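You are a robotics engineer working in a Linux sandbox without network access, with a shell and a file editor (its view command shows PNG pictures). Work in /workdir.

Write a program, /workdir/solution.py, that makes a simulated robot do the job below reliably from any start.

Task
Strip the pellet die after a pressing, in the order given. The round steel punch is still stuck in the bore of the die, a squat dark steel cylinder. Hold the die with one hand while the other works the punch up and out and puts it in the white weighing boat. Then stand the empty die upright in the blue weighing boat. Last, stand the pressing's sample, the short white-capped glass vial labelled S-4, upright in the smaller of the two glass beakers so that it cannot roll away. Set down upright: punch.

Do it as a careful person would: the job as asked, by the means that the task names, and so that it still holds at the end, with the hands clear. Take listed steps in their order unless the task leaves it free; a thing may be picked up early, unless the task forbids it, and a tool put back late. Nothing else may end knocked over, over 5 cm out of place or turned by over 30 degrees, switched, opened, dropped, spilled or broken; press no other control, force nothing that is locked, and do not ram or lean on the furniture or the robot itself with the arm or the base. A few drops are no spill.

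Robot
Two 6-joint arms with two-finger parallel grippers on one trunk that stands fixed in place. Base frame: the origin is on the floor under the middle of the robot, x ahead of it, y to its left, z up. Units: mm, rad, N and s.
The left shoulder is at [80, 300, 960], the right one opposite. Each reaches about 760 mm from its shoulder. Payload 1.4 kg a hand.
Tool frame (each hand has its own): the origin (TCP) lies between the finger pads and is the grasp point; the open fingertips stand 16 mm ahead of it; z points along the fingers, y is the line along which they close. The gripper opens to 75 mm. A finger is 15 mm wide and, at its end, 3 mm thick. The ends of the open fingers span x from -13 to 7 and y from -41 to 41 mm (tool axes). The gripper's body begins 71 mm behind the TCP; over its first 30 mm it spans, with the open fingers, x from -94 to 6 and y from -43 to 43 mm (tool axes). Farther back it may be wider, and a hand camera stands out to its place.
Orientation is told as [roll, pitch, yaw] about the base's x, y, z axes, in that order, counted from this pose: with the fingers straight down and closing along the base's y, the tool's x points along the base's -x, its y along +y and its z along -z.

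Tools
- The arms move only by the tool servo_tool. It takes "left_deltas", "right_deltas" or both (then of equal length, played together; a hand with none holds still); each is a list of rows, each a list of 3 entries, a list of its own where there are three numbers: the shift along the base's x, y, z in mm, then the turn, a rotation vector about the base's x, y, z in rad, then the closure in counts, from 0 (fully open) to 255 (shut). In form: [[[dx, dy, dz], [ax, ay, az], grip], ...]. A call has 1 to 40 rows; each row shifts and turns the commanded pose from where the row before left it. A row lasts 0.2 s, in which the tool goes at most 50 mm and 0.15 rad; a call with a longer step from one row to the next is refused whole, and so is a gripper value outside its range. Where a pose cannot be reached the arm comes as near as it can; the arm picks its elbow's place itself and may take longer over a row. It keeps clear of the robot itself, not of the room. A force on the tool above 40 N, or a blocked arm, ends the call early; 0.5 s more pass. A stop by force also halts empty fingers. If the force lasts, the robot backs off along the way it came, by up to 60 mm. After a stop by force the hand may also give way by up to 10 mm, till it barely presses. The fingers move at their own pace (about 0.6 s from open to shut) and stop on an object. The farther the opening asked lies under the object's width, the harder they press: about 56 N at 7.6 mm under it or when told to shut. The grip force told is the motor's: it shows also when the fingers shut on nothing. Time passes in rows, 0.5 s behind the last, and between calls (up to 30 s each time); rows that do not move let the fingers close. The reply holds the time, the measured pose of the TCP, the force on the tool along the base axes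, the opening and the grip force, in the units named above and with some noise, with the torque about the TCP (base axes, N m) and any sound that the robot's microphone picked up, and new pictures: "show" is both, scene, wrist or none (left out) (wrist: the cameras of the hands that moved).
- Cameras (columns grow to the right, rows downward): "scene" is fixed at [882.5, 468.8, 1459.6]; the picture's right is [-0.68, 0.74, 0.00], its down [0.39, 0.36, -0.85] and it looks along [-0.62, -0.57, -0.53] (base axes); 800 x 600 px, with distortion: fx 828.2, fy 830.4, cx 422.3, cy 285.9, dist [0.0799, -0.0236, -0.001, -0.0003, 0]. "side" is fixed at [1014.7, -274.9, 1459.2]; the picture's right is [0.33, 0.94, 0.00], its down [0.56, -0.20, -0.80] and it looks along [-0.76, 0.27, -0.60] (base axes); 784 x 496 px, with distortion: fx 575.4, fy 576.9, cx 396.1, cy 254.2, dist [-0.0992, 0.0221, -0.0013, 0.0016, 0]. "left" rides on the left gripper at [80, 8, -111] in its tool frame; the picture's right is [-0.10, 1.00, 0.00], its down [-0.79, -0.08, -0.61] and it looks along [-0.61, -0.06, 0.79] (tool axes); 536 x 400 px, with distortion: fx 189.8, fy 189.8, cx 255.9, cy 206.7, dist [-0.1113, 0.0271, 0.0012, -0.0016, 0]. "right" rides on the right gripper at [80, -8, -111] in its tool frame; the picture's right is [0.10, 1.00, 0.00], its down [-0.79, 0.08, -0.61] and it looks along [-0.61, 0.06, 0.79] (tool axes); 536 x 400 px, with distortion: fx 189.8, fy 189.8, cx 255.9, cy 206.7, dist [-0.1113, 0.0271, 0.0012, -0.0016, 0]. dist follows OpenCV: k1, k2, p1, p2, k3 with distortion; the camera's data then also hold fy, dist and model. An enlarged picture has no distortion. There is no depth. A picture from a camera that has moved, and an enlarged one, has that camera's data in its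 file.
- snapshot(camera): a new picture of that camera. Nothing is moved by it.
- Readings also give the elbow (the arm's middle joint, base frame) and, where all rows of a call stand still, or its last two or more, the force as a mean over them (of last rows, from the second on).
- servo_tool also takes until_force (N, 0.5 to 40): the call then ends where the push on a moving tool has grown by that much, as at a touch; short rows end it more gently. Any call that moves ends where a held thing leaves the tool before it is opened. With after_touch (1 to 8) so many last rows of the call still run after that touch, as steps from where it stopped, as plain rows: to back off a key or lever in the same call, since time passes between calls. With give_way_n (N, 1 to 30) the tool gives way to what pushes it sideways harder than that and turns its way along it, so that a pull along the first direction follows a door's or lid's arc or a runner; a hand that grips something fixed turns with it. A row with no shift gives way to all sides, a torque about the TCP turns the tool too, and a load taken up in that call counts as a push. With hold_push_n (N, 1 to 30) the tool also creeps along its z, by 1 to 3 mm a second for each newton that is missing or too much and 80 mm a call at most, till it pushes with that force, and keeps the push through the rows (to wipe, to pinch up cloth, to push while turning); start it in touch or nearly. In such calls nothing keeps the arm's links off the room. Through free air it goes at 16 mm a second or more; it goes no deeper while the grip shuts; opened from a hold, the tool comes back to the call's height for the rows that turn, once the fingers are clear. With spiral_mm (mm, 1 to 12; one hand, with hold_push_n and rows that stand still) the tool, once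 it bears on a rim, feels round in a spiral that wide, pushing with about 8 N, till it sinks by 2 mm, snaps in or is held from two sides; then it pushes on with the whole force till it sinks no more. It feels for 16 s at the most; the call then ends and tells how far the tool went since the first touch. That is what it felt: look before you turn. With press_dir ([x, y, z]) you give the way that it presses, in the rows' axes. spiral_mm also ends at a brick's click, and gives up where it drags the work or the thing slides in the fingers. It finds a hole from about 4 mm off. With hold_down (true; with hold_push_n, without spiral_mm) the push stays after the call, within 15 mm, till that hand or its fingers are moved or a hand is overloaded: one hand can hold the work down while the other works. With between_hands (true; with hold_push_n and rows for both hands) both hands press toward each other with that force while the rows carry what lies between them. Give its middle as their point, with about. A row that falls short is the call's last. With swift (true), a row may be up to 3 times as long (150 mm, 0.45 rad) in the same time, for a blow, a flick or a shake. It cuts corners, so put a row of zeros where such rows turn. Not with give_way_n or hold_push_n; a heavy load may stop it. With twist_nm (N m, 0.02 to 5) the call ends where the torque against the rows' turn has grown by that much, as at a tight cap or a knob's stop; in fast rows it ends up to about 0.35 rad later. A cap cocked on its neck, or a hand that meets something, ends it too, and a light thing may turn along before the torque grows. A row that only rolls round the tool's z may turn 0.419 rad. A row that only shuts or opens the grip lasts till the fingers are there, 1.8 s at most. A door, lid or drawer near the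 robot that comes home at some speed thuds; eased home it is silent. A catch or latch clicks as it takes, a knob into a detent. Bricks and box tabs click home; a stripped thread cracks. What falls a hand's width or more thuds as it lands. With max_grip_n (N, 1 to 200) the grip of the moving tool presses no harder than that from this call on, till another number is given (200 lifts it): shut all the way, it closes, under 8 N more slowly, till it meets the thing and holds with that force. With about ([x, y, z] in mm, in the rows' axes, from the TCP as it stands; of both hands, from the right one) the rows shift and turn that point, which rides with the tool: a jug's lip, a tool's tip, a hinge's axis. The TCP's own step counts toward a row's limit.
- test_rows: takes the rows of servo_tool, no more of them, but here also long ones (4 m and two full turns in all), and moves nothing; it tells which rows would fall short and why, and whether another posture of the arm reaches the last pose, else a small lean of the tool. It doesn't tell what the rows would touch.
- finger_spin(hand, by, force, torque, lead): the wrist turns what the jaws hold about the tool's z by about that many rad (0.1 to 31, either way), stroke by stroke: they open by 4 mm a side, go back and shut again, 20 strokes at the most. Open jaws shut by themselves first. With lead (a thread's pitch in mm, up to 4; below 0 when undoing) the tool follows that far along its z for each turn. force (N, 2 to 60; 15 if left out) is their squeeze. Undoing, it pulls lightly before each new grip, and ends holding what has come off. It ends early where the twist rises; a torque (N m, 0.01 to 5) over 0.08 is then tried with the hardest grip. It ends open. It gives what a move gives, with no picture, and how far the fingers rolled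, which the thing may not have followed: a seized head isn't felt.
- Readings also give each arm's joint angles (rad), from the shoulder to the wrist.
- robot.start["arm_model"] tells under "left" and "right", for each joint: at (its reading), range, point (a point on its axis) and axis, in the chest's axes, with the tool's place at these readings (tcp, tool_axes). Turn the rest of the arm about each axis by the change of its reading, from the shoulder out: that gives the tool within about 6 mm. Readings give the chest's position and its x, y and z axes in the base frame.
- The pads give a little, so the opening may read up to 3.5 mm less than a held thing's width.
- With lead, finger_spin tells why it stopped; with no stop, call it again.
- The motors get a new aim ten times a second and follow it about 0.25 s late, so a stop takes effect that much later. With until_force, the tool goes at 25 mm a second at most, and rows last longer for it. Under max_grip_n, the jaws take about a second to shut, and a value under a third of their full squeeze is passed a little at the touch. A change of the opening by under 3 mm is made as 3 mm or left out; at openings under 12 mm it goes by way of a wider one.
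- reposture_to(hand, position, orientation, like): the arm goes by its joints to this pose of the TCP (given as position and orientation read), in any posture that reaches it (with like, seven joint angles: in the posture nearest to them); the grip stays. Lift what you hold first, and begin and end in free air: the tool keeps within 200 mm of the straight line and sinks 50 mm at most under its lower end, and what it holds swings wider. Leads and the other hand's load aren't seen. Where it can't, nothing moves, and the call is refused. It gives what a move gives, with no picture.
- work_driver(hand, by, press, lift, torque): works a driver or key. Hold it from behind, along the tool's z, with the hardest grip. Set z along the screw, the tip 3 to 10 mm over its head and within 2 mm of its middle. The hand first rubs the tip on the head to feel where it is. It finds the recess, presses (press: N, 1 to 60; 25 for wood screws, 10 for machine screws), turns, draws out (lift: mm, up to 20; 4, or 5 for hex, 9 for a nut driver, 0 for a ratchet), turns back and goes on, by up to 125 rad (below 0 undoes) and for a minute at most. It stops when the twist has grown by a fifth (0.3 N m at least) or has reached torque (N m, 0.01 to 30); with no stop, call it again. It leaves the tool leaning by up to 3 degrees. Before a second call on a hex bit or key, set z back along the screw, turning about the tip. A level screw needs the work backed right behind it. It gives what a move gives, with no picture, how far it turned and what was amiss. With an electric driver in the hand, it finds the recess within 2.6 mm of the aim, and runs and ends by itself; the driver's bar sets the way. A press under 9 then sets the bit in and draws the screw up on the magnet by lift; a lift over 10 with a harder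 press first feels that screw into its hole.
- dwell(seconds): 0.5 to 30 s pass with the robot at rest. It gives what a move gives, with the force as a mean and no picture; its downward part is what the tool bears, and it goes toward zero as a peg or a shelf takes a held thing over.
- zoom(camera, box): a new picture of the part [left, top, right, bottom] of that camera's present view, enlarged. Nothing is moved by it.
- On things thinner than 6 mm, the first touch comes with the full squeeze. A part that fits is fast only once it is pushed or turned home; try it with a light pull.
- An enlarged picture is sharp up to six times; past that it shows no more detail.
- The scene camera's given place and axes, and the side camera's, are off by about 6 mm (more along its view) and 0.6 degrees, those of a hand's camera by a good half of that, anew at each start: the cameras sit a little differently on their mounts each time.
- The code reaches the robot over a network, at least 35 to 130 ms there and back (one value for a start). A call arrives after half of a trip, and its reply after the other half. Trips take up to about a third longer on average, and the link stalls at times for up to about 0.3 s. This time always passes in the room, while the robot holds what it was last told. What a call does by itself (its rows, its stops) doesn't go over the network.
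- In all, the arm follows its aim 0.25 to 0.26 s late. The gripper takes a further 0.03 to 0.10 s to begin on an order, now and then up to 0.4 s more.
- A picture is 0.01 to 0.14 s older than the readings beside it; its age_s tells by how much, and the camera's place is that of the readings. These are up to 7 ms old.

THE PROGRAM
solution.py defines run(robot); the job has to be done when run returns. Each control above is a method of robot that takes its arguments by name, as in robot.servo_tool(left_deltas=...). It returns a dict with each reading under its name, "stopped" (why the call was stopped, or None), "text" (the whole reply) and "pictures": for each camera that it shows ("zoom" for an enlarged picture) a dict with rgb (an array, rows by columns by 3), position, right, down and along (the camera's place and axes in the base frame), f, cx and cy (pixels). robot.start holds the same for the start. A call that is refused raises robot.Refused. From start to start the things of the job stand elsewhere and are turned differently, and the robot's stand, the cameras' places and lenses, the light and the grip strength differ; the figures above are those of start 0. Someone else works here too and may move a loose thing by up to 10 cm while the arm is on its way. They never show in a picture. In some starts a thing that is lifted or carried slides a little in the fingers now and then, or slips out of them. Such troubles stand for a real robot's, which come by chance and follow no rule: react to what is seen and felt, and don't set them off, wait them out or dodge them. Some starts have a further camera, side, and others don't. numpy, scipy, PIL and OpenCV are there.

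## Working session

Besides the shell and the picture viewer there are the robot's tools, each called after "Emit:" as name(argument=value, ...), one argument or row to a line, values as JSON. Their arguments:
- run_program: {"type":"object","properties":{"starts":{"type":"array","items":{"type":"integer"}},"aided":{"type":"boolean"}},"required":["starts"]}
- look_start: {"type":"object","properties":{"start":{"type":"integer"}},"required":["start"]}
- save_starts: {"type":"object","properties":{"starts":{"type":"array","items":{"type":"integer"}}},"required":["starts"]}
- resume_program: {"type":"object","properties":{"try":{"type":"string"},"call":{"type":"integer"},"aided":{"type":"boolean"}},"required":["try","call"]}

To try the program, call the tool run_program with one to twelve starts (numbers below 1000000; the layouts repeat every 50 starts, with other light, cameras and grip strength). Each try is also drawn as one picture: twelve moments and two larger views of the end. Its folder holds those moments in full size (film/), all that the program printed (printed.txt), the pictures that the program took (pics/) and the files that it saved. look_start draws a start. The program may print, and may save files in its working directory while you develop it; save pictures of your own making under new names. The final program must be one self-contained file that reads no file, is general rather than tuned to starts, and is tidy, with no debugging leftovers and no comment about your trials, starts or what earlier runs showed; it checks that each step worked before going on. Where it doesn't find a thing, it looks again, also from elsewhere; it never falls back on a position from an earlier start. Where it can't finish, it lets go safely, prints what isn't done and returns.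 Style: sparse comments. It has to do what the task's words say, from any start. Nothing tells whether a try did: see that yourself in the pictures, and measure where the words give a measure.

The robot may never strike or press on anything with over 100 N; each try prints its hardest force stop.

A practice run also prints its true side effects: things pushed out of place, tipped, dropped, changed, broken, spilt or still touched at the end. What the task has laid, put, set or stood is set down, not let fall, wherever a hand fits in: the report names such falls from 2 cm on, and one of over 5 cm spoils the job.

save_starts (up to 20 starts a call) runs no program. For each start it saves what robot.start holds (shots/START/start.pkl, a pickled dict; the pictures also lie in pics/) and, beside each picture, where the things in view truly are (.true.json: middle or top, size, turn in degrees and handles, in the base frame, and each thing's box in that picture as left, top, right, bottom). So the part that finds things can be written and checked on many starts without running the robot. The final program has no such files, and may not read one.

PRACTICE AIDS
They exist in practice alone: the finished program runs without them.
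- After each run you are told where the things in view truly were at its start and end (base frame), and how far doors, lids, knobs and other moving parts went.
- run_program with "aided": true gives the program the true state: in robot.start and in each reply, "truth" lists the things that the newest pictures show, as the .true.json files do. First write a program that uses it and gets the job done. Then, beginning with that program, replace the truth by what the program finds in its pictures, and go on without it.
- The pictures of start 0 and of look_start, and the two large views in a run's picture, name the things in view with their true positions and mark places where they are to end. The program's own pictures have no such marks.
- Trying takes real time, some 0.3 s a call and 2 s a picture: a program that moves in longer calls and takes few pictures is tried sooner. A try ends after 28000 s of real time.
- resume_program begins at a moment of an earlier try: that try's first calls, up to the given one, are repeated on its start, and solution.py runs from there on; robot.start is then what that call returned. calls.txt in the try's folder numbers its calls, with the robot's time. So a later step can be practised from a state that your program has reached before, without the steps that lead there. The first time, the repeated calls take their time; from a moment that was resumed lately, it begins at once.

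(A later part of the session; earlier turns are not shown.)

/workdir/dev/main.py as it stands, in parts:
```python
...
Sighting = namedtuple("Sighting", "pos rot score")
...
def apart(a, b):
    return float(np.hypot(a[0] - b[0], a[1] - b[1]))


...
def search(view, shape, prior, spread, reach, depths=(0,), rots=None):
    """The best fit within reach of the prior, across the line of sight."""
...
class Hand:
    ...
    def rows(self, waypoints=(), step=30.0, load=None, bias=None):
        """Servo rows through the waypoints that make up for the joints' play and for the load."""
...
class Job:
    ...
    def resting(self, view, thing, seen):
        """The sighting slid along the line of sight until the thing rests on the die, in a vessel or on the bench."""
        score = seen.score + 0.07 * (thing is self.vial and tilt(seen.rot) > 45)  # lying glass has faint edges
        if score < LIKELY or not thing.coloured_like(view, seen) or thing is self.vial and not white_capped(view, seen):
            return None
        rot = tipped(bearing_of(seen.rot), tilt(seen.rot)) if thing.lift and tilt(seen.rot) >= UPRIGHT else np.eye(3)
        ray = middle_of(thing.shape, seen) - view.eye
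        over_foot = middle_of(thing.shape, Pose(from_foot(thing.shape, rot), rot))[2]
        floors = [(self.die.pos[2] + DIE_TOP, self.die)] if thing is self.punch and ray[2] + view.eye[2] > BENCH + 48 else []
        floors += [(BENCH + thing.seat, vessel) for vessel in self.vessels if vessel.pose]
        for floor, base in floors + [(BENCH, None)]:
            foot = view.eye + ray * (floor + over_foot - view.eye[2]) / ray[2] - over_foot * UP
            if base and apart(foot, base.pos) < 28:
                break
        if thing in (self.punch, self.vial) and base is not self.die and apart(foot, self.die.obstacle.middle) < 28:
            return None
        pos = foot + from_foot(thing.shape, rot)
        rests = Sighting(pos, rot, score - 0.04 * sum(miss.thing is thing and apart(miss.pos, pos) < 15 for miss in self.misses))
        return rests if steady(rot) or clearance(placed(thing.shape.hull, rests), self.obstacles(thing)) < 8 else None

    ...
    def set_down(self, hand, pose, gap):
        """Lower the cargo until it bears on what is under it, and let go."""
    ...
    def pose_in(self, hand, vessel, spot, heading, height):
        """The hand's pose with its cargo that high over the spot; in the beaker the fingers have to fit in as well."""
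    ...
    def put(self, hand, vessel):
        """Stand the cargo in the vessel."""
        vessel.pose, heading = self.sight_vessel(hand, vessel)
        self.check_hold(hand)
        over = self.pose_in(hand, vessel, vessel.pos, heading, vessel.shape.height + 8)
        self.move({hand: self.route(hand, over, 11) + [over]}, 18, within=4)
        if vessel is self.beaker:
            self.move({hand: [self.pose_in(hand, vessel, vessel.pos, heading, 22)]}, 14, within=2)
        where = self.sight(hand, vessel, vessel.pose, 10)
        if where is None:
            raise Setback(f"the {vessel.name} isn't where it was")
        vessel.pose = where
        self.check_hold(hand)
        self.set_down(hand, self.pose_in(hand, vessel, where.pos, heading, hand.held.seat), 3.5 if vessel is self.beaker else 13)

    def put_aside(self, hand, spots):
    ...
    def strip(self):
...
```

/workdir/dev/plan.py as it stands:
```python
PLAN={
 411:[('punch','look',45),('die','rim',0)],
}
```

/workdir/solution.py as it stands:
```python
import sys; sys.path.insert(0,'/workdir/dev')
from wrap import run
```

Emit:
run_program(
  starts=[411,432,413,414,415,425],
  aided=true,
)

```text
start 411: the program ran to its end; ended at 475 s after 347 calls; force stops 0; side effects: vial in3/cap tipped; boat tipped; vial in3/cap on the floor; vial in3 broken; vial in3/cap was pushed out of place; boat was pushed out of place; picture: runs/027_start411/film.png
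truly, at the start (base frame, mm): pellet die middle [450.0, 0.0, 880.0], turned -90.0 degrees; die punch middle [450.0, 0.0, 893.0], turned -90.0 degrees; weighing boat middle [381.0, 288.0, 870.0], turned -27.0 degrees; weighing boat middle [530.0, -140.0, 870.0], turned -40.0 degrees; vial middle [410.0, -200.0, 890.0], turned -90.0 degrees; small beaker middle [572.0, -281.0, 898.0], turned -11.0 degrees; vial cap middle [410.0, -200.0, 917.0], turned -90.0 degrees; stirring rod middle [630.0, -350.0, 863.0], turned -88.0 degrees; teaspoon middle [640.0, 230.0, 867.0], turned -86.0 degrees; pellet press power button middle [730.0, -405.0, 955.0], slid to -0.0 (shut 0.0, open 2.0); tall vial middle [650.0, 450.0, 908.0], turned -90.0 degrees; vial cap middle [650.0, 450.0, 953.0], turned -90.0 degrees; pellet press release button middle [757.0, -405.0, 976.0], slid to -0.0 (shut 0.0, open 2.0); top bench unit drawer middle [600.0, -600.0, 688.0], slid to 0.0 (shut 0.0, open 475.0); pellet press start button middle [785.0, -405.0, 998.0], slid to -0.0 (shut 0.0, open 2.0); vortex mixer middle [717.0, -570.0, 897.0], turned -90.0 degrees
truly, at the end (base frame, mm): pellet die middle [531.0, -129.0, 880.0], turned -65.0 degrees; die punch middle [378.0, 290.0, 889.0], turned -153.0 degrees; weighing boat middle [382.0, 288.0, 870.0], turned -27.0 degrees; weighing boat middle [375.0, -129.0, 870.0], turned 145.0 degrees; vial middle [7449.0, 349.0, -60030.0], turned -54.0 degrees; small beaker middle [572.0, -281.0, 898.0], turned -11.0 degrees; stirring rod middle [630.0, -350.0, 863.0], turned -88.0 degrees; vial cap middle [650.0, 450.0, 953.0], turned -90.0 degrees; tall vial middle [650.0, 450.0, 908.0], turned -90.0 degrees; teaspoon middle [640.0, 230.0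, 867.0], turned -86.0 degrees; pellet press power button middle [730.0, -405.0, 955.0], slid to -0.0 (shut 0.0, open 2.0); pellet press release button middle [757.0, -405.0, 976.0], slid to -0.0 (shut 0.0, open 2.0); pellet press start button middle [785.0, -405.0, 998.0], slid to -0.0 (shut 0.0, open 2.0)
truly, parts that move: pellet press power button slides from 0 (shut) to 2 (open) mm: -0 at the start, -0 to -0 on the way, -0 at the end; pellet press release button slides from 0 (shut) to 2 (open) mm: -0 at the start, -0 to -0 on the way, -0 at the end; top bench unit drawer slides from 0 (shut) to 475 (open) mm: 0 at the start, 0 to 0 on the way, 0 at the end; pellet press start button slides from 0 (shut) to 2 (open) mm: -0 at the start, -0 to -0 on the way, -0 at the end; balance tare button slides from 0 (shut) to 2 (open) mm: -0 at the start, -0 to -0 on the way, -0 at the end; pellet press guard door turns from 0 (shut) to 115 (open) degrees: 0 at the start, 0 to 0 on the way, 0 at the end; balance right door slides from 0 (shut) to 150 (open) mm: 0 at the start, 0 to 0 on the way, 0 at the end; pellet press ram slides from 0 (shut) to 10 (open) mm: -0 at the start, -0 to -0 on the way, -0 at the end
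Setback: the punch left the fingers.
Setback: the die left the fingers.
Stopped because the vial isn't to be seen. Not done: die into the blue boat, vial into the small beaker.

start 432: the program ran to its end; ended at 139 s after 141 calls; force stops 0; side effects: none; picture: runs/027_start432/film.png
truly, at the start (base frame, mm): pellet die middle [450.0, 0.0, 880.0], turned -90.0 degrees; die punch middle [450.0, 0.0, 893.0], turned -90.0 degrees; weighing boat middle [366.0, 194.0, 870.0], turned 6.0 degrees; weighing boat middle [571.0, 84.0, 870.0], turned -18.0 degrees; vial middle [410.0, -200.0, 890.0], turned -90.0 degrees; small beaker middle [536.0, -293.0, 898.0], turned 45.0 degrees; vial cap middle [410.0, -200.0, 917.0], turned -90.0 degrees; stirring rod middle [630.0, -350.0, 863.0], turned -88.0 degrees; teaspoon middle [640.0, 230.0, 867.0], turned -86.0 degrees; tall vial middle [650.0, 450.0, 908.0], turned -90.0 degrees; vial cap middle [650.0, 450.0, 953.0], turned -90.0 degrees; pellet press power button middle [730.0, -405.0, 955.0], slid to -0.0 (shut 0.0, open 2.0); balance tare button middle [752.0, 200.0, 917.0], slid to -0.0 (shut 0.0, open 2.0); pellet press release button middle [757.0, -405.0, 976.0], slid to -0.0 (shut 0.0, open 2.0); tall vial middle [650.0, 627.0, 911.0], turned -80.0 degrees; vortex mixer middle [717.0, -570.0, 897.0], turned -90.0 degrees
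truly, at the end (base frame, mm): pellet die middle [571.0, 86.0, 887.0], turned -75.0 degrees; die punch middle [365.0, 194.0, 889.0], turned -71.0 degrees; weighing boat middle [366.0, 194.0, 870.0], turned 6.0 degrees; weighing boat middle [570.0, 86.0, 870.0], turned -18.0 degrees; vial middle [534.0, -292.0, 893.0], turned -110.0 degrees; small beaker middle [536.0, -293.0, 898.0], turned 45.0 degrees; vial cap middle [534.0, -292.0, 920.0], turned -110.0 degrees; vial cap middle [650.0, 450.0, 953.0], turned -90.0 degrees; stirring rod middle [630.0, -350.0, 863.0], turned -88.0 degrees; tall vial middle [650.0, 450.0, 908.0], turned -90.0 degrees; teaspoon middle [640.0, 230.0, 867.0], turned -86.0 degrees; pellet press power button middle [730.0, -405.0, 955.0], slid to -0.0 (shut 0.0, open 2.0); pellet press release button middle [757.0, -405.0, 976.0], slid to -0.0 (shut 0.0, open 2.0); vial cap middle [650.0, 627.0, 956.0], turned -80.0 degrees
truly, parts that move: pellet press power button slides from 0 (shut) to 2 (open) mm: -0 at the start, -0 to -0 on the way, -0 at the end; balance tare button slides from 0 (shut) to 2 (open) mm: -0 at the start, -0 to -0 on the way, -0 at the end; pellet press release button slides from 0 (shut) to 2 (open) mm: -0 at the start, -0 to -0 on the way, -0 at the end; balance right door slides from 0 (shut) to 150 (open) mm: 0 at the start, 0 to 0 on the way, 0 at the end; mixer cup slides from 0 (shut) to 3 (open) mm: -0 at the start, -0 to -0 on the way, -0 at the end
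Done: the punch, the die and the vial stand in their places.

start 413: the program ran to its end; ended at 164 s after 163 calls; force stops 0; side effects: none; picture: runs/027_start413/film.png
truly, at the start (base frame, mm): pellet die middle [450.0, -50.0, 880.0], turned -90.0 degrees; die punch middle [450.0, -50.0, 893.0], turned -90.0 degrees; weighing boat middle [368.0, 159.0, 870.0], turned -148.0 degrees; weighing boat middle [539.0, -105.0, 870.0], turned -64.0 degrees; vial middle [410.0, -250.0, 890.0], turned -90.0 degrees; small beaker middle [523.0, -276.0, 898.0], turned 131.0 degrees; vial cap middle [410.0, -250.0, 917.0], turned -90.0 degrees; tall vial middle [650.0, 400.0, 908.0], turned -90.0 degrees; vial cap middle [650.0, 400.0, 953.0], turned -90.0 degrees; teaspoon middle [640.0, 180.0, 867.0], turned -86.0 degrees; stirring rod middle [630.0, -400.0, 863.0], turned -88.0 degrees; tall vial middle [650.0, 577.0, 911.0], turned -80.0 degrees; vial cap middle [650.0, 577.0, 956.0], turned -80.0 degrees; balance tare button middle [752.0, 150.0, 917.0], slid to -0.0 (shut 0.0, open 2.0); vial middle [650.0, 608.0, 893.0], turned -88.0 degrees; vial cap middle [650.0, 608.0, 920.0], turned -88.0 degrees
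truly, at the end (base frame, mm): pellet die middle [539.0, -104.0, 887.0], turned -84.0 degrees; die punch middle [368.0, 157.0, 889.0], turned -71.0 degrees; weighing boat middle [370.0, 158.0, 870.0], turned -148.0 degrees; weighing boat middle [539.0, -104.0, 870.0], turned -64.0 degrees; vial middle [519.0, -275.0, 893.0], turned -95.0 degrees; small beaker middle [523.0, -276.0, 898.0], turned 131.0 degrees; vial cap middle [519.0, -275.0, 920.0], turned -95.0 degrees; vial cap middle [650.0, 400.0, 953.0], turned -90.0 degrees; tall vial middle [650.0, 400.0, 908.0], turned -90.0 degrees; stirring rod middle [630.0, -400.0, 863.0], turned -88.0 degrees; teaspoon middle [640.0, 180.0, 867.0], turned -86.0 degrees; vial cap middle [650.0, 577.0, 956.0], turned -80.0 degrees; pellet press power button middle [730.0, -455.0, 955.0], slid to -0.0 (shut 0.0, open 2.0); tall vial middle [650.0, 577.0, 911.0], turned -80.0 degrees; vial cap middle [650.0, 608.0, 920.0], turned -88.0 degrees
truly, parts that move: balance tare button slides from 0 (shut) to 2 (open) mm: -0 at the start, -0 to -0 on the way, -0 at the end; pellet press power button slides from 0 (shut) to 2 (open) mm: -0 at the start, -0 to -0 on the way, -0 at the end; pellet press release button slides from 0 (shut) to 2 (open) mm: -0 at the start, -0 to -0 on the way, -0 at the end; pellet press start button slides from 0 (shut) to 2 (open) mm: -0 at the start, -0 to -0 on the way, -0 at the end; pellet press guard door turns from 0 (shut) to 115 (open) degrees: 0 at the start, 0 to 0 on the way, 0 at the end; pellet press ram slides from 0 (shut) to 10 (open) mm: -0 at the start, -0 to -0 on the way, -0 at the end
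Done: the punch, the die and the vial stand in their places.

start 414: the program ran to its end; ended at 160 s after 152 calls; force stops 0; side effects: none; picture: runs/027_start414/film.png
truly, at the start (base frame, mm): pellet die middle [450.0, -50.0, 880.0], turned -90.0 degrees; die punch middle [450.0, -50.0, 893.0], turned -90.0 degrees; weighing boat middle [382.0, 175.0, 870.0], turned 45.0 degrees; weighing boat middle [547.0, -110.0, 870.0], turned 38.0 degrees; vial middle [410.0, -250.0, 890.0], turned -90.0 degrees; small beaker middle [532.0, -246.0, 898.0], turned -87.0 degrees; vial cap middle [410.0, -250.0, 917.0], turned -90.0 degrees; tall vial middle [650.0, 400.0, 908.0], turned -90.0 degrees; vial cap middle [650.0, 400.0, 953.0], turned -90.0 degrees; teaspoon middle [640.0, 180.0, 867.0], turned -86.0 degrees; stirring rod middle [630.0, -400.0, 863.0], turned -88.0 degrees; tall vial middle [650.0, 577.0, 911.0], turned -80.0 degrees; vial cap middle [650.0, 577.0, 956.0], turned -80.0 degrees; balance tare button middle [752.0, 150.0, 917.0], slid to -0.0 (shut 0.0, open 2.0); vial middle [650.0, 608.0, 893.0], turned -88.0 degrees; vial cap middle [650.0, 608.0, 920.0], turned -88.0 degrees
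truly, at the end (base frame, mm): pellet die middle [546.0, -110.0, 887.0], turned -100.0 degrees; die punch middle [383.0, 173.0, 889.0], turned -46.0 degrees; weighing boat middle [384.0, 173.0, 870.0], turned 45.0 degrees; weighing boat middle [546.0, -111.0, 870.0], turned 38.0 degrees; vial middle [532.0, -246.0, 893.0], turned -94.0 degrees; small beaker middle [532.0, -246.0, 898.0], turned -87.0 degrees; vial cap middle [532.0, -246.0, 920.0], turned -94.0 degrees; vial cap middle [650.0, 400.0, 953.0], turned -90.0 degrees; tall vial middle [650.0, 400.0, 908.0], turned -90.0 degrees; stirring rod middle [630.0, -400.0, 863.0], turned -88.0 degrees; teaspoon middle [640.0, 180.0, 867.0], turned -86.0 degrees; vial cap middle [650.0, 577.0, 956.0], turned -80.0 degrees; tall vial middle [650.0, 577.0, 911.0], turned -80.0 degrees; vial cap middle [650.0, 608.0, 920.0], turned -88.0 degrees; pellet press release button middle [757.0, -455.0, 976.0], slid to -0.0 (shut 0.0, open 2.0)
truly, parts that move: balance tare button slides from 0 (shut) to 2 (open) mm: -0 at the start, -0 to -0 on the way, -0 at the end; pellet press power button slides from 0 (shut) to 2 (open) mm: -0 at the start, -0 to -0 on the way, -0 at the end; pellet press release button slides from 0 (shut) to 2 (open) mm: -0 at the start, -0 to -0 on the way, -0 at the end; pellet press guard door turns from 0 (shut) to 115 (open) degrees: 0 at the start, 0 to 0 on the way, 0 at the end; pellet press start button slides from 0 (shut) to 2 (open) mm: -0 at the start, -0 to -0 on the way, -0 at the end; pellet press ram slides from 0 (shut) to 10 (open) mm: -0 at the start, -0 to -0 on the way, -0 at the end
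Setback: the die isn't where it was.
Done: the punch, the die and the vial stand in their places.

start 415: the program ran to its end; ended at 183 s after 158 calls; force stops 0; side effects: none; picture: runs/027_start415/film.png
truly, at the start (base frame, mm): pellet die middle [500.0, -50.0, 880.0], turned -90.0 degrees; die punch middle [500.0, -50.0, 893.0], turned -90.0 degrees; weighing boat middle [432.0, 247.0, 870.0], turned 21.0 degrees; weighing boat middle [592.0, 29.0, 870.0], turned 59.0 degrees; vial middle [460.0, -250.0, 890.0], turned -90.0 degrees; small beaker middle [596.0, -200.0, 898.0], turned 22.0 degrees; vial cap middle [460.0, -250.0, 917.0], turned -90.0 degrees; stirring rod middle [680.0, -400.0, 863.0], turned -88.0 degrees; tall vial middle [700.0, 400.0, 908.0], turned -90.0 degrees; teaspoon middle [690.0, 180.0, 867.0], turned -86.0 degrees; vial cap middle [700.0, 400.0, 953.0], turned -90.0 degrees
truly, at the end (base frame, mm): pellet die middle [592.0, 29.0, 887.0], turned -81.0 degrees; die punch middle [426.0, 248.0, 889.0], turned -35.0 degrees; weighing boat middle [434.0, 247.0, 870.0], turned 21.0 degrees; weighing boat middle [592.0, 29.0, 870.0], turned 59.0 degrees; vial middle [599.0, -199.0, 893.0], turned -90.0 degrees; small beaker middle [596.0, -200.0, 898.0], turned 22.0 degrees; vial cap middle [599.0, -199.0, 920.0], turned -90.0 degrees; vial cap middle [700.0, 400.0, 953.0], turned -90.0 degrees; tall vial middle [700.0, 400.0, 908.0], turned -90.0 degrees; stirring rod middle [680.0, -400.0, 863.0], turned -88.0 degrees; teaspoon middle [690.0, 180.0, 867.0], turned -86.0 degrees; vial cap middle [700.0, 577.0, 956.0], turned -80.0 degrees
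truly, parts that move: balance tare button slides from 0 (shut) to 2 (open) mm: -0 at the start, -0 to -0 on the way, -0 at the end; balance right door slides from 0 (shut) to 150 (open) mm: 0 at the start, 0 to 0 on the way, 0 at the end; pellet press power button slides from 0 (shut) to 2 (open) mm: -0 at the start, -0 to -0 on the way, -0 at the end; pellet press release button slides from 0 (shut) to 2 (open) mm: -0 at the start, -0 to -0 on the way, -0 at the end; pellet press start button slides from 0 (shut) to 2 (open) mm: -0 at the start, -0 to -0 on the way, -0 at the end; pellet press guard door turns from 0 (shut) to 115 (open) degrees: 0 at the start, 0 to 0 on the way, 0 at the end; pellet press ram slides from 0 (shut) to 10 (open) mm: -0 at the start, -0 to -0 on the way, -0 at the end
Setback: the die isn't where it was.
Done: the punch, the die and the vial stand in their places.

start 425: the program ran to its end; ended at 263 s after 225 calls; force stops 0; side effects: none; picture: runs/027_start425/film.png
truly, at the start (base frame, mm): pellet die middle [450.0, -50.0, 880.0], turned -90.0 degrees; die punch middle [450.0, -50.0, 893.0], turned -90.0 degrees; weighing boat middle [392.0, 252.0, 870.0], turned 54.0 degrees; weighing boat middle [574.0, 5.0, 870.0], turned 152.0 degrees; vial middle [410.0, -250.0, 890.0], turned -90.0 degrees; small beaker middle [502.0, -379.0, 898.0], turned -102.0 degrees; vial cap middle [410.0, -250.0, 917.0], turned -90.0 degrees; tall vial middle [650.0, 400.0, 908.0], turned -90.0 degrees; vial cap middle [650.0, 400.0, 953.0], turned -90.0 degrees; teaspoon middle [640.0, 180.0, 867.0], turned -86.0 degrees; stirring rod middle [630.0, -400.0, 863.0], turned -88.0 degrees; tall vial middle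 [650.0, 577.0, 911.0], turned -80.0 degrees; vial cap middle [650.0, 577.0, 956.0], turned -80.0 degrees; balance tare button middle [752.0, 150.0, 917.0], slid to -0.0 (shut 0.0, open 2.0); vial middle [650.0, 608.0, 893.0], turned -88.0 degrees; vial cap middle [650.0, 608.0, 920.0], turned -88.0 degrees
truly, at the end (base frame, mm): pellet die middle [574.0, 4.0, 887.0], turned -81.0 degrees; die punch middle [389.0, 253.0, 889.0], turned -62.0 degrees; weighing boat middle [393.0, 251.0, 870.0], turned 54.0 degrees; weighing boat middle [574.0, 4.0, 870.0], turned 151.0 degrees; vial middle [500.0, -381.0, 893.0], turned -109.0 degrees; small beaker middle [502.0, -379.0, 898.0], turned -101.0 degrees; vial cap middle [500.0, -381.0, 920.0], turned -109.0 degrees; vial cap middle [650.0, 400.0, 953.0], turned -90.0 degrees; tall vial middle [650.0, 400.0, 908.0], turned -90.0 degrees; stirring rod middle [630.0, -400.0, 863.0], turned -88.0 degrees; teaspoon middle [640.0, 180.0, 867.0], turned -86.0 degrees; vial cap middle [650.0, 577.0, 956.0], turned -80.0 degrees; tall vial middle [650.0, 577.0, 911.0], turned -80.0 degrees; pellet press power button middle [730.0, -455.0, 955.0], slid to -0.0 (shut 0.0, open 2.0); vial cap middle [650.0, 608.0, 920.0], turned -88.0 degrees; vial middle [650.0, 608.0, 893.0], turned -88.0 degrees
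truly, parts that move: balance tare button slides from 0 (shut) to 2 (open) mm: -0 at the start, -0 to -0 on the way, -0 at the end; pellet press power button slides from 0 (shut) to 2 (open) mm: -0 at the start, -0 to -0 on the way, -0 at the end; pellet press release button slides from 0 (shut) to 2 (open) mm: -0 at the start, -0 to -0 on the way, -0 at the end; pellet press start button slides from 0 (shut) to 2 (open) mm: -0 at the start, -0 to -0 on the way, -0 at the end; balance right door slides from 0 (shut) to 150 (open) mm: 0 at the start, 0 to 0 on the way, 0 at the end; pellet press guard door turns from 0 (shut) to 115 (open) degrees: 0 at the start, 0 to 0 on the way, 0 at the end; mixer cup slides from 0 (shut) to 3 (open) mm: -0 at the start, -0 to -0 on the way, -0 at the end
Setback: the punch left the fingers.
Setback: the punch left the fingers.
Done: the punch, the die and the vial stand in their places.
```

```bash
cd /workdir; grep -E "FAULT|cargo" runs/027_start411/log.txt; awk '/FAULT \(.die/{f=1} f' runs/027_start411/log.txt | head -24 | cut -c1-190; ls runs/027_start411/film
```

```text
 51.6 #46 FAULT ('punch', 'look', 45) cargo [409.6 355.9 898.7]
313.6 #270 FAULT ('die', 'rim', 0) cargo [ 522.9 -133.4  891.4]
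313.6 #270 FAULT ('die', 'rim', 0) cargo [ 522.9 -133.4  891.4]
319.9 #272 ! put the die left the fingers
319.9 #272 ! advance the die left the fingers
319.9 #272 > park left
319.9 #272 > park right
323.0 #274   look[113] scene BOAT 0.27 [ 531.7 -128.1  850.3] d [ 9.6  8.7 -9.7] tilt 0.1 | true [ 375. -129.  870.] tilt 180
323.0 #275   look[114] side BOAT 0.15 [ 526.6 -128.4  852.4] d [ 4.6  8.4 -7.6] tilt 0.0 | true [ 375. -129.  870.] tilt 180
323.0 #277   look[115] scene BOAT 0.42 [ 374.  -104.4  863.8] d [-9.1 11.4  3.8] tilt 0.4 | true [ 375. -129.  870.] tilt 180
323.0 #279   look[116] side BOAT 0.37 [ 397.6 -114.   860.2] d [0.6 1.8 0.2] tilt 0.3 | true [ 375. -129.  870.] tilt 180
323.0 #280   look[117] side BOAT 0.22 [ 387.9 -125.6  850.9] d [ 2.8 12.1 -9.1] tilt 0.2 | true [ 375. -129.  870.] tilt 180
323.0 #280 locate blue boat = False 
323.0 #281   look[118] scene BOAT 0.83 [376.5 291.5 860.2] d [0.1 0.2 0.2] tilt 0.2 | true [382. 288. 870.] tilt 0
323.0 #281 locate white boat = True 
323.0 #282   look[119] scene BEAKER 0.76 [ 564.4 -263.7  870.7] d [ 0.1 15.8 11.7] tilt 0.8 | true [ 572. -281.  898.] tilt 0
323.0 #282 locate small beaker = True 
323.0 #283   look[120] scene DIE 0.69 [ 523.  -124.9  861.2] d [-17.7   4.    1.2] tilt 0.2 | true [ 531. -129.  880.] tilt 0
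323.0 #283 locate die = True 
323.0 #284   look[121] scene VIAL 0.08 [ 400.  -200.9  861.7] d [-1.4 -2.4  2.7] tilt 2.9 | true [  7449.    349. -60030.] tilt 177
323.0 #285   look[122] side VIAL 0.08 [ 390.  -190.   863.1] d [-11.4   8.6   4.1] tilt 5.7 | true [  7449.    349. -60030.] tilt 177
323.0 #286   study[123] scene vial [ 330.6 -232.7  887.8] axis [0.95, -0.01, -0.3] 0.25 | true [  7449.    349. -60030.] tilt 177
323.0 #287   study[124] side vial [ 348.  -220.9  867.6] axis [0.35, 0.52, 0.78] 0.26 | true [  7449.    349. -60030.] tilt 177
323.0 #289   study[125] scene vial [ 606.1 -308.2  876.8] axis [-0.03, 0.96, 0.27] 0.44 | true [  7449.    349. -60030.] tilt 177
323.0 #290   study[126] scene vial [ 548.1 -108.1  869.2] axis [0.14, 0.64, 0.75] 0.35 | true [  7449.    349. -60030.] tilt 177
323.0 #291   study[127] scene vial [ 404.2 -117.1  873.7] axis [-0.81, 0.58, 0.0] 0.29 | true [  7449.    349. -60030.] tilt 177
00_0s.png
01_12s.png
02_43s.png
03_70s.png
04_92s.png
05_139s.png
06_166s.png
07_230s.png
08_288s.png
09_330s.png
10_441s.png
11_475s.png
```

```bash
cd /workdir; echo "PLAN={}" > dev/plan.py; python - <<'E'
import ast,re,collections
src=open('dev/main.py').read(); t=ast.parse(src)
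words=collections.Counter(re.findall(r'[A-Za-z_]\w*',src))
defs=set()
for n in ast.walk(t):
    if isinstance(n,(ast.FunctionDef,ast.ClassDef)): defs.add(n.name)
    if isinstance(n,ast.Name) and isinstance(n.ctx,ast.Store): defs.add(n.id)
    if isinstance(n,ast.Attribute) and isinstance(n.ctx,ast.Store): defs.add(n.attr)
    if isinstance(n,(ast.Import,ast.ImportFrom)): defs|={a.asname or a.name for a in n.names}
print('used once:',[d for d in defs if words[d]==1])
for f in ast.walk(t):
    if isinstance(f,ast.FunctionDef):
        st={n.id for n in ast.walk(f) if isinstance(n,ast.Name) and isinstance(n.ctx,ast.Store)}|{a.arg for a in f.args.args}
        ld={n.id for n in ast.walk(f) if isinstance(n,ast.Name) and isinstance(n.ctx,ast.Load)}
        u=st-ld-{'self','_'}
        if u: print(f.name,u)
print([(i+1,len(l)) for i,l in enumerate(src.split('\n')) if len(l)>128])
print([l.strip() for l in src.split('\n') if '#' in l])
print([w for w in ('open','truth','pickle','imwrite','sleep') if re.search(r'\b'+w+r'\(',src) or w=='truth' and w in src])
E
grep -n "steady" dev/main.py | head
```

```text
used once: ['run']
outline {'eye'}
outline {'eye'}
[(844, 129), (1204, 129)]
['# Shapes: outline(eye) gives the visible edges as points and tangents, from the middle of the base.', '# Finding shapes in pictures. A spread holds how far a fit may stray from its prior: three shifts and three turns.', '# The arms. Joints: swing, shoulder, elbow, wrist pitch, wrist yaw, roll.', '# The things of the job.', '# Moving', "if np.abs(hand.bias).max() > 0.12:  # the robot has cut its aim short at a joint's limit", '# Looking', 'score = seen.score + 0.07 * (thing is self.vial and tilt(seen.rot) > 45)  # lying glass has faint edges', '# Choosing poses', '# Handling', '# The steps of the job']
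[]
51:def steady(rot):
391:    fits += [refine(view, shape, seed, seed, STEADY_SPREAD) for seed in seeds if steady(seed.rot)]
845:        return rests if steady(rot) or clearance(placed(thing.shape.hull, rests), self.obstacles(thing)) < 8 else None
1226:        start, steady, steady_bias = puller.pose, holder.pose, holder.bias
1234:                       holder: holder.rows([steady], load=-force - 1, bias=steady_bias)})
```

```bash
cd /workdir; python - <<'E'
s=open('dev/main.py').read()
def rep(a,b):
    global s
    assert s.count(a)==1,(a,s.count(a)); s=s.replace(a,b)
rep("start, steady, steady_bias = puller.pose","start, pinned, pinned_bias = puller.pose")
rep("holder.rows([steady], load=-force - 1, bias=steady_bias)","holder.rows([pinned], load=-force - 1, bias=pinned_bias)")
rep('''        rests = Sighting(pos, rot, score - 0.04 * sum(miss.thing is thing and apart(miss.pos, pos) < 15 for miss in self.misses))
''','''        missed = sum(miss.thing is thing and apart(miss.pos, pos) < 15 for miss in self.misses)
        rests = Sighting(pos, rot, score - 0.04 * missed)
''')
rep('''        self.set_down(hand, self.pose_in(hand, vessel, where.pos, heading, hand.held.seat), 3.5 if vessel is self.beaker else 13)
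''','''        seated = self.pose_in(hand, vessel, where.pos, heading, hand.held.seat)
        self.set_down(hand, seated, 3.5 if vessel is self.beaker else 13)
''')
open('dev/main.py','w').write(s)
E
cp dev/main.py dev/main_v9.py; cp dev/main.py solution.py; python -c "import solution"; rm -rf __pycache__
```

```text
(no output)
```

Emit:
run_program(
  starts=[503,519,526,538],
  aided=false,
)

```text
start 503: the program ran to its end; ended at 182 s after 183 calls; force stops 0; side effects: none; picture: runs/028_start503/film.png
truly, at the start (base frame, mm): pellet die middle [400.0, -50.0, 880.0], turned -90.0 degrees; die punch middle [400.0, -50.0, 893.0], turned -90.0 degrees; weighing boat middle [473.0, 207.0, 870.0], turned -176.0 degrees; weighing boat middle [481.0, -59.0, 870.0], turned 168.0 degrees; vial middle [360.0, -250.0, 890.0], turned -90.0 degrees; small beaker middle [473.0, -164.0, 898.0], turned 105.0 degrees; vial cap middle [360.0, -250.0, 917.0], turned -90.0 degrees; stirring rod middle [580.0, -400.0, 863.0], turned -88.0 degrees; tall vial middle [600.0, 400.0, 908.0], turned -90.0 degrees; vial cap middle [600.0, 400.0, 953.0], turned -90.0 degrees; teaspoon middle [590.0, 180.0, 867.0], turned -86.0 degrees; pellet press power button middle [680.0, -455.0, 955.0], slid to -0.0 (shut 0.0, open 2.0); balance tare button middle [702.0, 150.0, 917.0], slid to -0.0 (shut 0.0, open 2.0); tall vial middle [600.0, 577.0, 911.0], turned -80.0 degrees; vial cap middle [600.0, 577.0, 956.0], turned -80.0 degrees; pellet press release button middle [707.0, -455.0, 976.0], slid to -0.0 (shut 0.0, open 2.0)
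truly, at the end (base frame, mm): pellet die middle [479.0, -60.0, 887.0], turned -70.0 degrees; die punch middle [471.0, 207.0, 889.0], turned -66.0 degrees; weighing boat middle [474.0, 207.0, 870.0], turned -176.0 degrees; weighing boat middle [479.0, -60.0, 870.0], turned 170.0 degrees; vial middle [471.0, -165.0, 893.0], turned -85.0 degrees; small beaker middle [473.0, -164.0, 898.0], turned 105.0 degrees; vial cap middle [471.0, -165.0, 920.0], turned -85.0 degrees; vial cap middle [600.0, 400.0, 953.0], turned -90.0 degrees; tall vial middle [600.0, 400.0, 908.0], turned -90.0 degrees; stirring rod middle [580.0, -400.0, 863.0], turned -88.0 degrees; teaspoon middle [590.0, 180.0, 867.0], turned -86.0 degrees; vial cap middle [600.0, 577.0, 956.0], turned -80.0 degrees; pellet press power button middle [680.0, -455.0, 955.0], slid to -0.0 (shut 0.0, open 2.0); tall vial middle [600.0, 577.0, 911.0], turned -80.0 degrees; pellet press release button middle [707.0, -455.0, 976.0], slid to -0.0 (shut 0.0, open 2.0); vial cap middle [600.0, 608.0, 920.0], turned -88.0 degrees
truly, parts that move: pellet press power button slides from 0 (shut) to 2 (open) mm: -0 at the start, -0 to -0 on the way, -0 at the end; balance tare button slides from 0 (shut) to 2 (open) mm: -0 at the start, -0 to -0 on the way, -0 at the end; pellet press release button slides from 0 (shut) to 2 (open) mm: -0 at the start, -0 to -0 on the way, -0 at the end; balance right door slides from 0 (shut) to 150 (open) mm: 0 at the start, 0 to 0 on the way, 0 at the end; pellet press start button slides from 0 (shut) to 2 (open) mm: -0 at the start, -0 to -0 on the way, -0 at the end; pellet press guard door turns from 0 (shut) to 115 (open) degrees: 0 at the start, 0 to 0 on the way, 0 at the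 end
Setback: the punch left the fingers.
Setback: the punch isn't where it was.
Done: the punch, the die and the vial stand in their places.

start 519: the program ran to its end; ended at 232 s after 236 calls; force stops 0; side effects: none; picture: runs/028_start519/film.png
truly, at the start (base frame, mm): pellet die middle [450.0, 50.0, 880.0], turned -90.0 degrees; die punch middle [450.0, 50.0, 893.0], turned -90.0 degrees; weighing boat middle [508.0, 267.0, 870.0], turned -75.0 degrees; weighing boat middle [596.0, -104.0, 870.0], turned 128.0 degrees; vial middle [410.0, -150.0, 890.0], turned -90.0 degrees; small beaker middle [504.0, -257.0, 898.0], turned 164.0 degrees; vial cap middle [410.0, -150.0, 917.0], turned -90.0 degrees; teaspoon middle [640.0, 280.0, 867.0], turned -86.0 degrees; stirring rod middle [630.0, -300.0, 863.0], turned -88.0 degrees; tall vial middle [650.0, 500.0, 908.0], turned -90.0 degrees; vial cap middle [650.0, 500.0, 953.0], turned -90.0 degrees; balance tare button middle [752.0, 250.0, 917.0], slid to -0.0 (shut 0.0, open 2.0); pellet press power button middle [730.0, -355.0, 955.0], slid to -0.0 (shut 0.0, open 2.0); top bench unit drawer middle [600.0, -550.0, 688.0], slid to 0.0 (shut 0.0, open 475.0)
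truly, at the end (base frame, mm): pellet die middle [595.0, -105.0, 887.0], turned -110.0 degrees; die punch middle [508.0, 268.0, 889.0], turned -14.0 degrees; weighing boat middle [510.0, 267.0, 870.0], turned -75.0 degrees; weighing boat middle [595.0, -105.0, 870.0], turned 128.0 degrees; vial middle [503.0, -258.0, 893.0], turned -105.0 degrees; small beaker middle [504.0, -257.0, 898.0], turned 164.0 degrees; vial cap middle [503.0, -258.0, 920.0], turned -105.0 degrees; stirring rod middle [630.0, -300.0, 863.0], turned -88.0 degrees; vial cap middle [650.0, 500.0, 953.0], turned -90.0 degrees; teaspoon middle [640.0, 280.0, 867.0], turned -86.0 degrees; tall vial middle [650.0, 500.0, 908.0], turned -90.0 degrees; pellet press power button middle [730.0, -355.0, 955.0], slid to -0.0 (shut 0.0, open 2.0); balance tare button middle [752.0, 250.0, 917.0], slid to -0.0 (shut 0.0, open 2.0); mixer cup middle [720.0, -520.0, 942.0], slid to -0.0 (shut 0.0, open 3.0)
truly, parts that move: balance tare button slides from 0 (shut) to 2 (open) mm: -0 at the start, -0 to -0 on the way, -0 at the end; pellet press power button slides from 0 (shut) to 2 (open) mm: -0 at the start, -0 to -0 on the way, -0 at the end; top bench unit drawer slides from 0 (shut) to 475 (open) mm: 0 at the start, 0 to 0 on the way, 0 at the end; mixer cup slides from 0 (shut) to 3 (open) mm: -0 at the start, -0 to -0 on the way, -0 at the end; pellet press release button slides from 0 (shut) to 2 (open) mm: -0 at the start, -0 to -0 on the way, -0 at the end; pellet press guard door turns from 0 (shut) to 115 (open) degrees: 0 at the start, 0 to 0 on the way, 0 at the end; pellet press start button slides from 0 (shut) to 2 (open) mm: -0 at the start, -0 to -0 on the way, -0 at the end; balance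 right door slides from 0 (shut) to 150 (open) mm: 0 at the start, 0 to 0 on the way, 0 at the end
Done: the punch, the die and the vial stand in their places.

start 526: the program ran to its end; ended at 174 s after 165 calls; force stops 0; side effects: none; picture: runs/028_start526/film.png
truly, at the start (base frame, mm): pellet die middle [500.0, 0.0, 880.0], turned -90.0 degrees; die punch middle [500.0, 0.0, 893.0], turned -90.0 degrees; weighing boat middle [485.0, 129.0, 870.0], turned -173.0 degrees; weighing boat middle [605.0, 39.0, 870.0], turned -164.0 degrees; vial middle [460.0, -200.0, 890.0], turned -90.0 degrees; small beaker middle [587.0, -243.0, 898.0], turned 97.0 degrees; vial cap middle [460.0, -200.0, 917.0], turned -90.0 degrees; stirring rod middle [680.0, -350.0, 863.0], turned -88.0 degrees; teaspoon middle [690.0, 230.0, 867.0], turned -86.0 degrees; tall vial middle [700.0, 450.0, 908.0], turned -90.0 degrees; vial cap middle [700.0, 450.0, 953.0], turned -90.0 degrees; balance tare button middle [802.0, 200.0, 917.0], slid to -0.0 (shut 0.0, open 2.0); top bench unit drawer middle [650.0, -600.0, 688.0], slid to 0.0 (shut 0.0, open 475.0); tall vial middle [700.0, 627.0, 911.0], turned -80.0 degrees
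truly, at the end (base frame, mm): pellet die middle [603.0, 42.0, 887.0], turned -64.0 degrees; die punch middle [482.0, 132.0, 889.0], turned -63.0 degrees; weighing boat middle [487.0, 128.0, 870.0], turned -173.0 degrees; weighing boat middle [603.0, 42.0, 870.0], turned -163.0 degrees; vial middle [589.0, -244.0, 893.0], turned -95.0 degrees; small beaker middle [586.0, -245.0, 898.0], turned 96.0 degrees; vial cap middle [589.0, -244.0, 920.0], turned -95.0 degrees; vial cap middle [700.0, 450.0, 953.0], turned -90.0 degrees; stirring rod middle [680.0, -350.0, 863.0], turned -88.0 degrees; tall vial middle [700.0, 450.0, 908.0], turned -90.0 degrees; teaspoon middle [690.0, 230.0, 867.0], turned -86.0 degrees
truly, parts that move: balance tare button slides from 0 (shut) to 2 (open) mm: -0 at the start, -0 to -0 on the way, -0 at the end; top bench unit drawer slides from 0 (shut) to 475 (open) mm: 0 at the start, 0 to 0 on the way, 0 at the end; pellet press power button slides from 0 (shut) to 2 (open) mm: -0 at the start, -0 to -0 on the way, -0 at the end; balance right door slides from 0 (shut) to 150 (open) mm: 0 at the start, 0 to 0 on the way, 0 at the end; mixer cup slides from 0 (shut) to 3 (open) mm: -0 at the start, -0 to -0 on the way, -0 at the end
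Setback: the die isn't where it was.
Done: the punch, the die and the vial stand in their places.

start 538: the program ran to its end; ended at 168 s after 162 calls; force stops 0; side effects: none; picture: runs/028_start538/film.png
truly, at the start (base frame, mm): pellet die middle [500.0, 50.0, 880.0], turned -90.0 degrees; die punch middle [500.0, 50.0, 893.0], turned -90.0 degrees; weighing boat middle [481.0, 218.0, 870.0], turned -53.0 degrees; weighing boat middle [644.0, -20.0, 870.0], turned 157.0 degrees; vial middle [460.0, -150.0, 890.0], turned -90.0 degrees; small beaker middle [518.0, -65.0, 898.0], turned -24.0 degrees; vial cap middle [460.0, -150.0, 917.0], turned -90.0 degrees; stirring rod middle [680.0, -300.0, 863.0], turned -88.0 degrees; teaspoon middle [690.0, 280.0, 867.0], turned -86.0 degrees; tall vial middle [700.0, 500.0, 908.0], turned -90.0 degrees; vial cap middle [700.0, 500.0, 953.0], turned -90.0 degrees; pellet press power button middle [780.0, -355.0, 955.0], slid to -0.0 (shut 0.0, open 2.0); top bench unit drawer middle [650.0, -550.0, 688.0], slid to 0.0 (shut 0.0, open 475.0); balance tare button middle [802.0, 250.0, 917.0], slid to -0.0 (shut 0.0, open 2.0); pellet press release button middle [807.0, -355.0, 976.0], slid to -0.0 (shut 0.0, open 2.0); vortex mixer middle [767.0, -520.0, 897.0], turned -90.0 degrees
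truly, at the end (base frame, mm): pellet die middle [644.0, -19.0, 887.0], turned -85.0 degrees; die punch middle [478.0, 218.0, 889.0], turned -30.0 degrees; weighing boat middle [483.0, 218.0, 870.0], turned -53.0 degrees; weighing boat middle [644.0, -19.0, 870.0], turned 157.0 degrees; vial middle [523.0, -65.0, 893.0], turned -85.0 degrees; small beaker middle [518.0, -65.0, 898.0], turned -23.0 degrees; vial cap middle [523.0, -65.0, 920.0], turned -85.0 degrees; stirring rod middle [680.0, -300.0, 863.0], turned -88.0 degrees; vial cap middle [700.0, 500.0, 953.0], turned -90.0 degrees; teaspoon middle [690.0, 280.0, 867.0], turned -86.0 degrees; tall vial middle [700.0, 500.0, 908.0], turned -90.0 degrees
truly, parts that move: pellet press power button slides from 0 (shut) to 2 (open) mm: -0 at the start, -0 to -0 on the way, -0 at the end; top bench unit drawer slides from 0 (shut) to 475 (open) mm: 0 at the start, 0 to 0 on the way, 0 at the end; balance tare button slides from 0 (shut) to 2 (open) mm: -0 at the start, -0 to -0 on the way, -0 at the end; pellet press release button slides from 0 (shut) to 2 (open) mm: -0 at the start, -0 to -0 on the way, -0 at the end; balance right door slides from 0 (shut) to 150 (open) mm: 0 at the start, 0 to 0 on the way, 0 at the end; pellet press guard door turns from 0 (shut) to 115 (open) degrees: 0 at the start, 0 to 0 on the way, 0 at the end; pellet press start button slides from 0 (shut) to 2 (open) mm: -0 at the start, -0 to -0 on the way, -0 at the end; pellet press ram slides from 0 (shut) to 10 (open) mm: -0 at the start, -0 to -0 on the way, -0 at the end
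Done: the punch, the die and the vial stand in their places.
```

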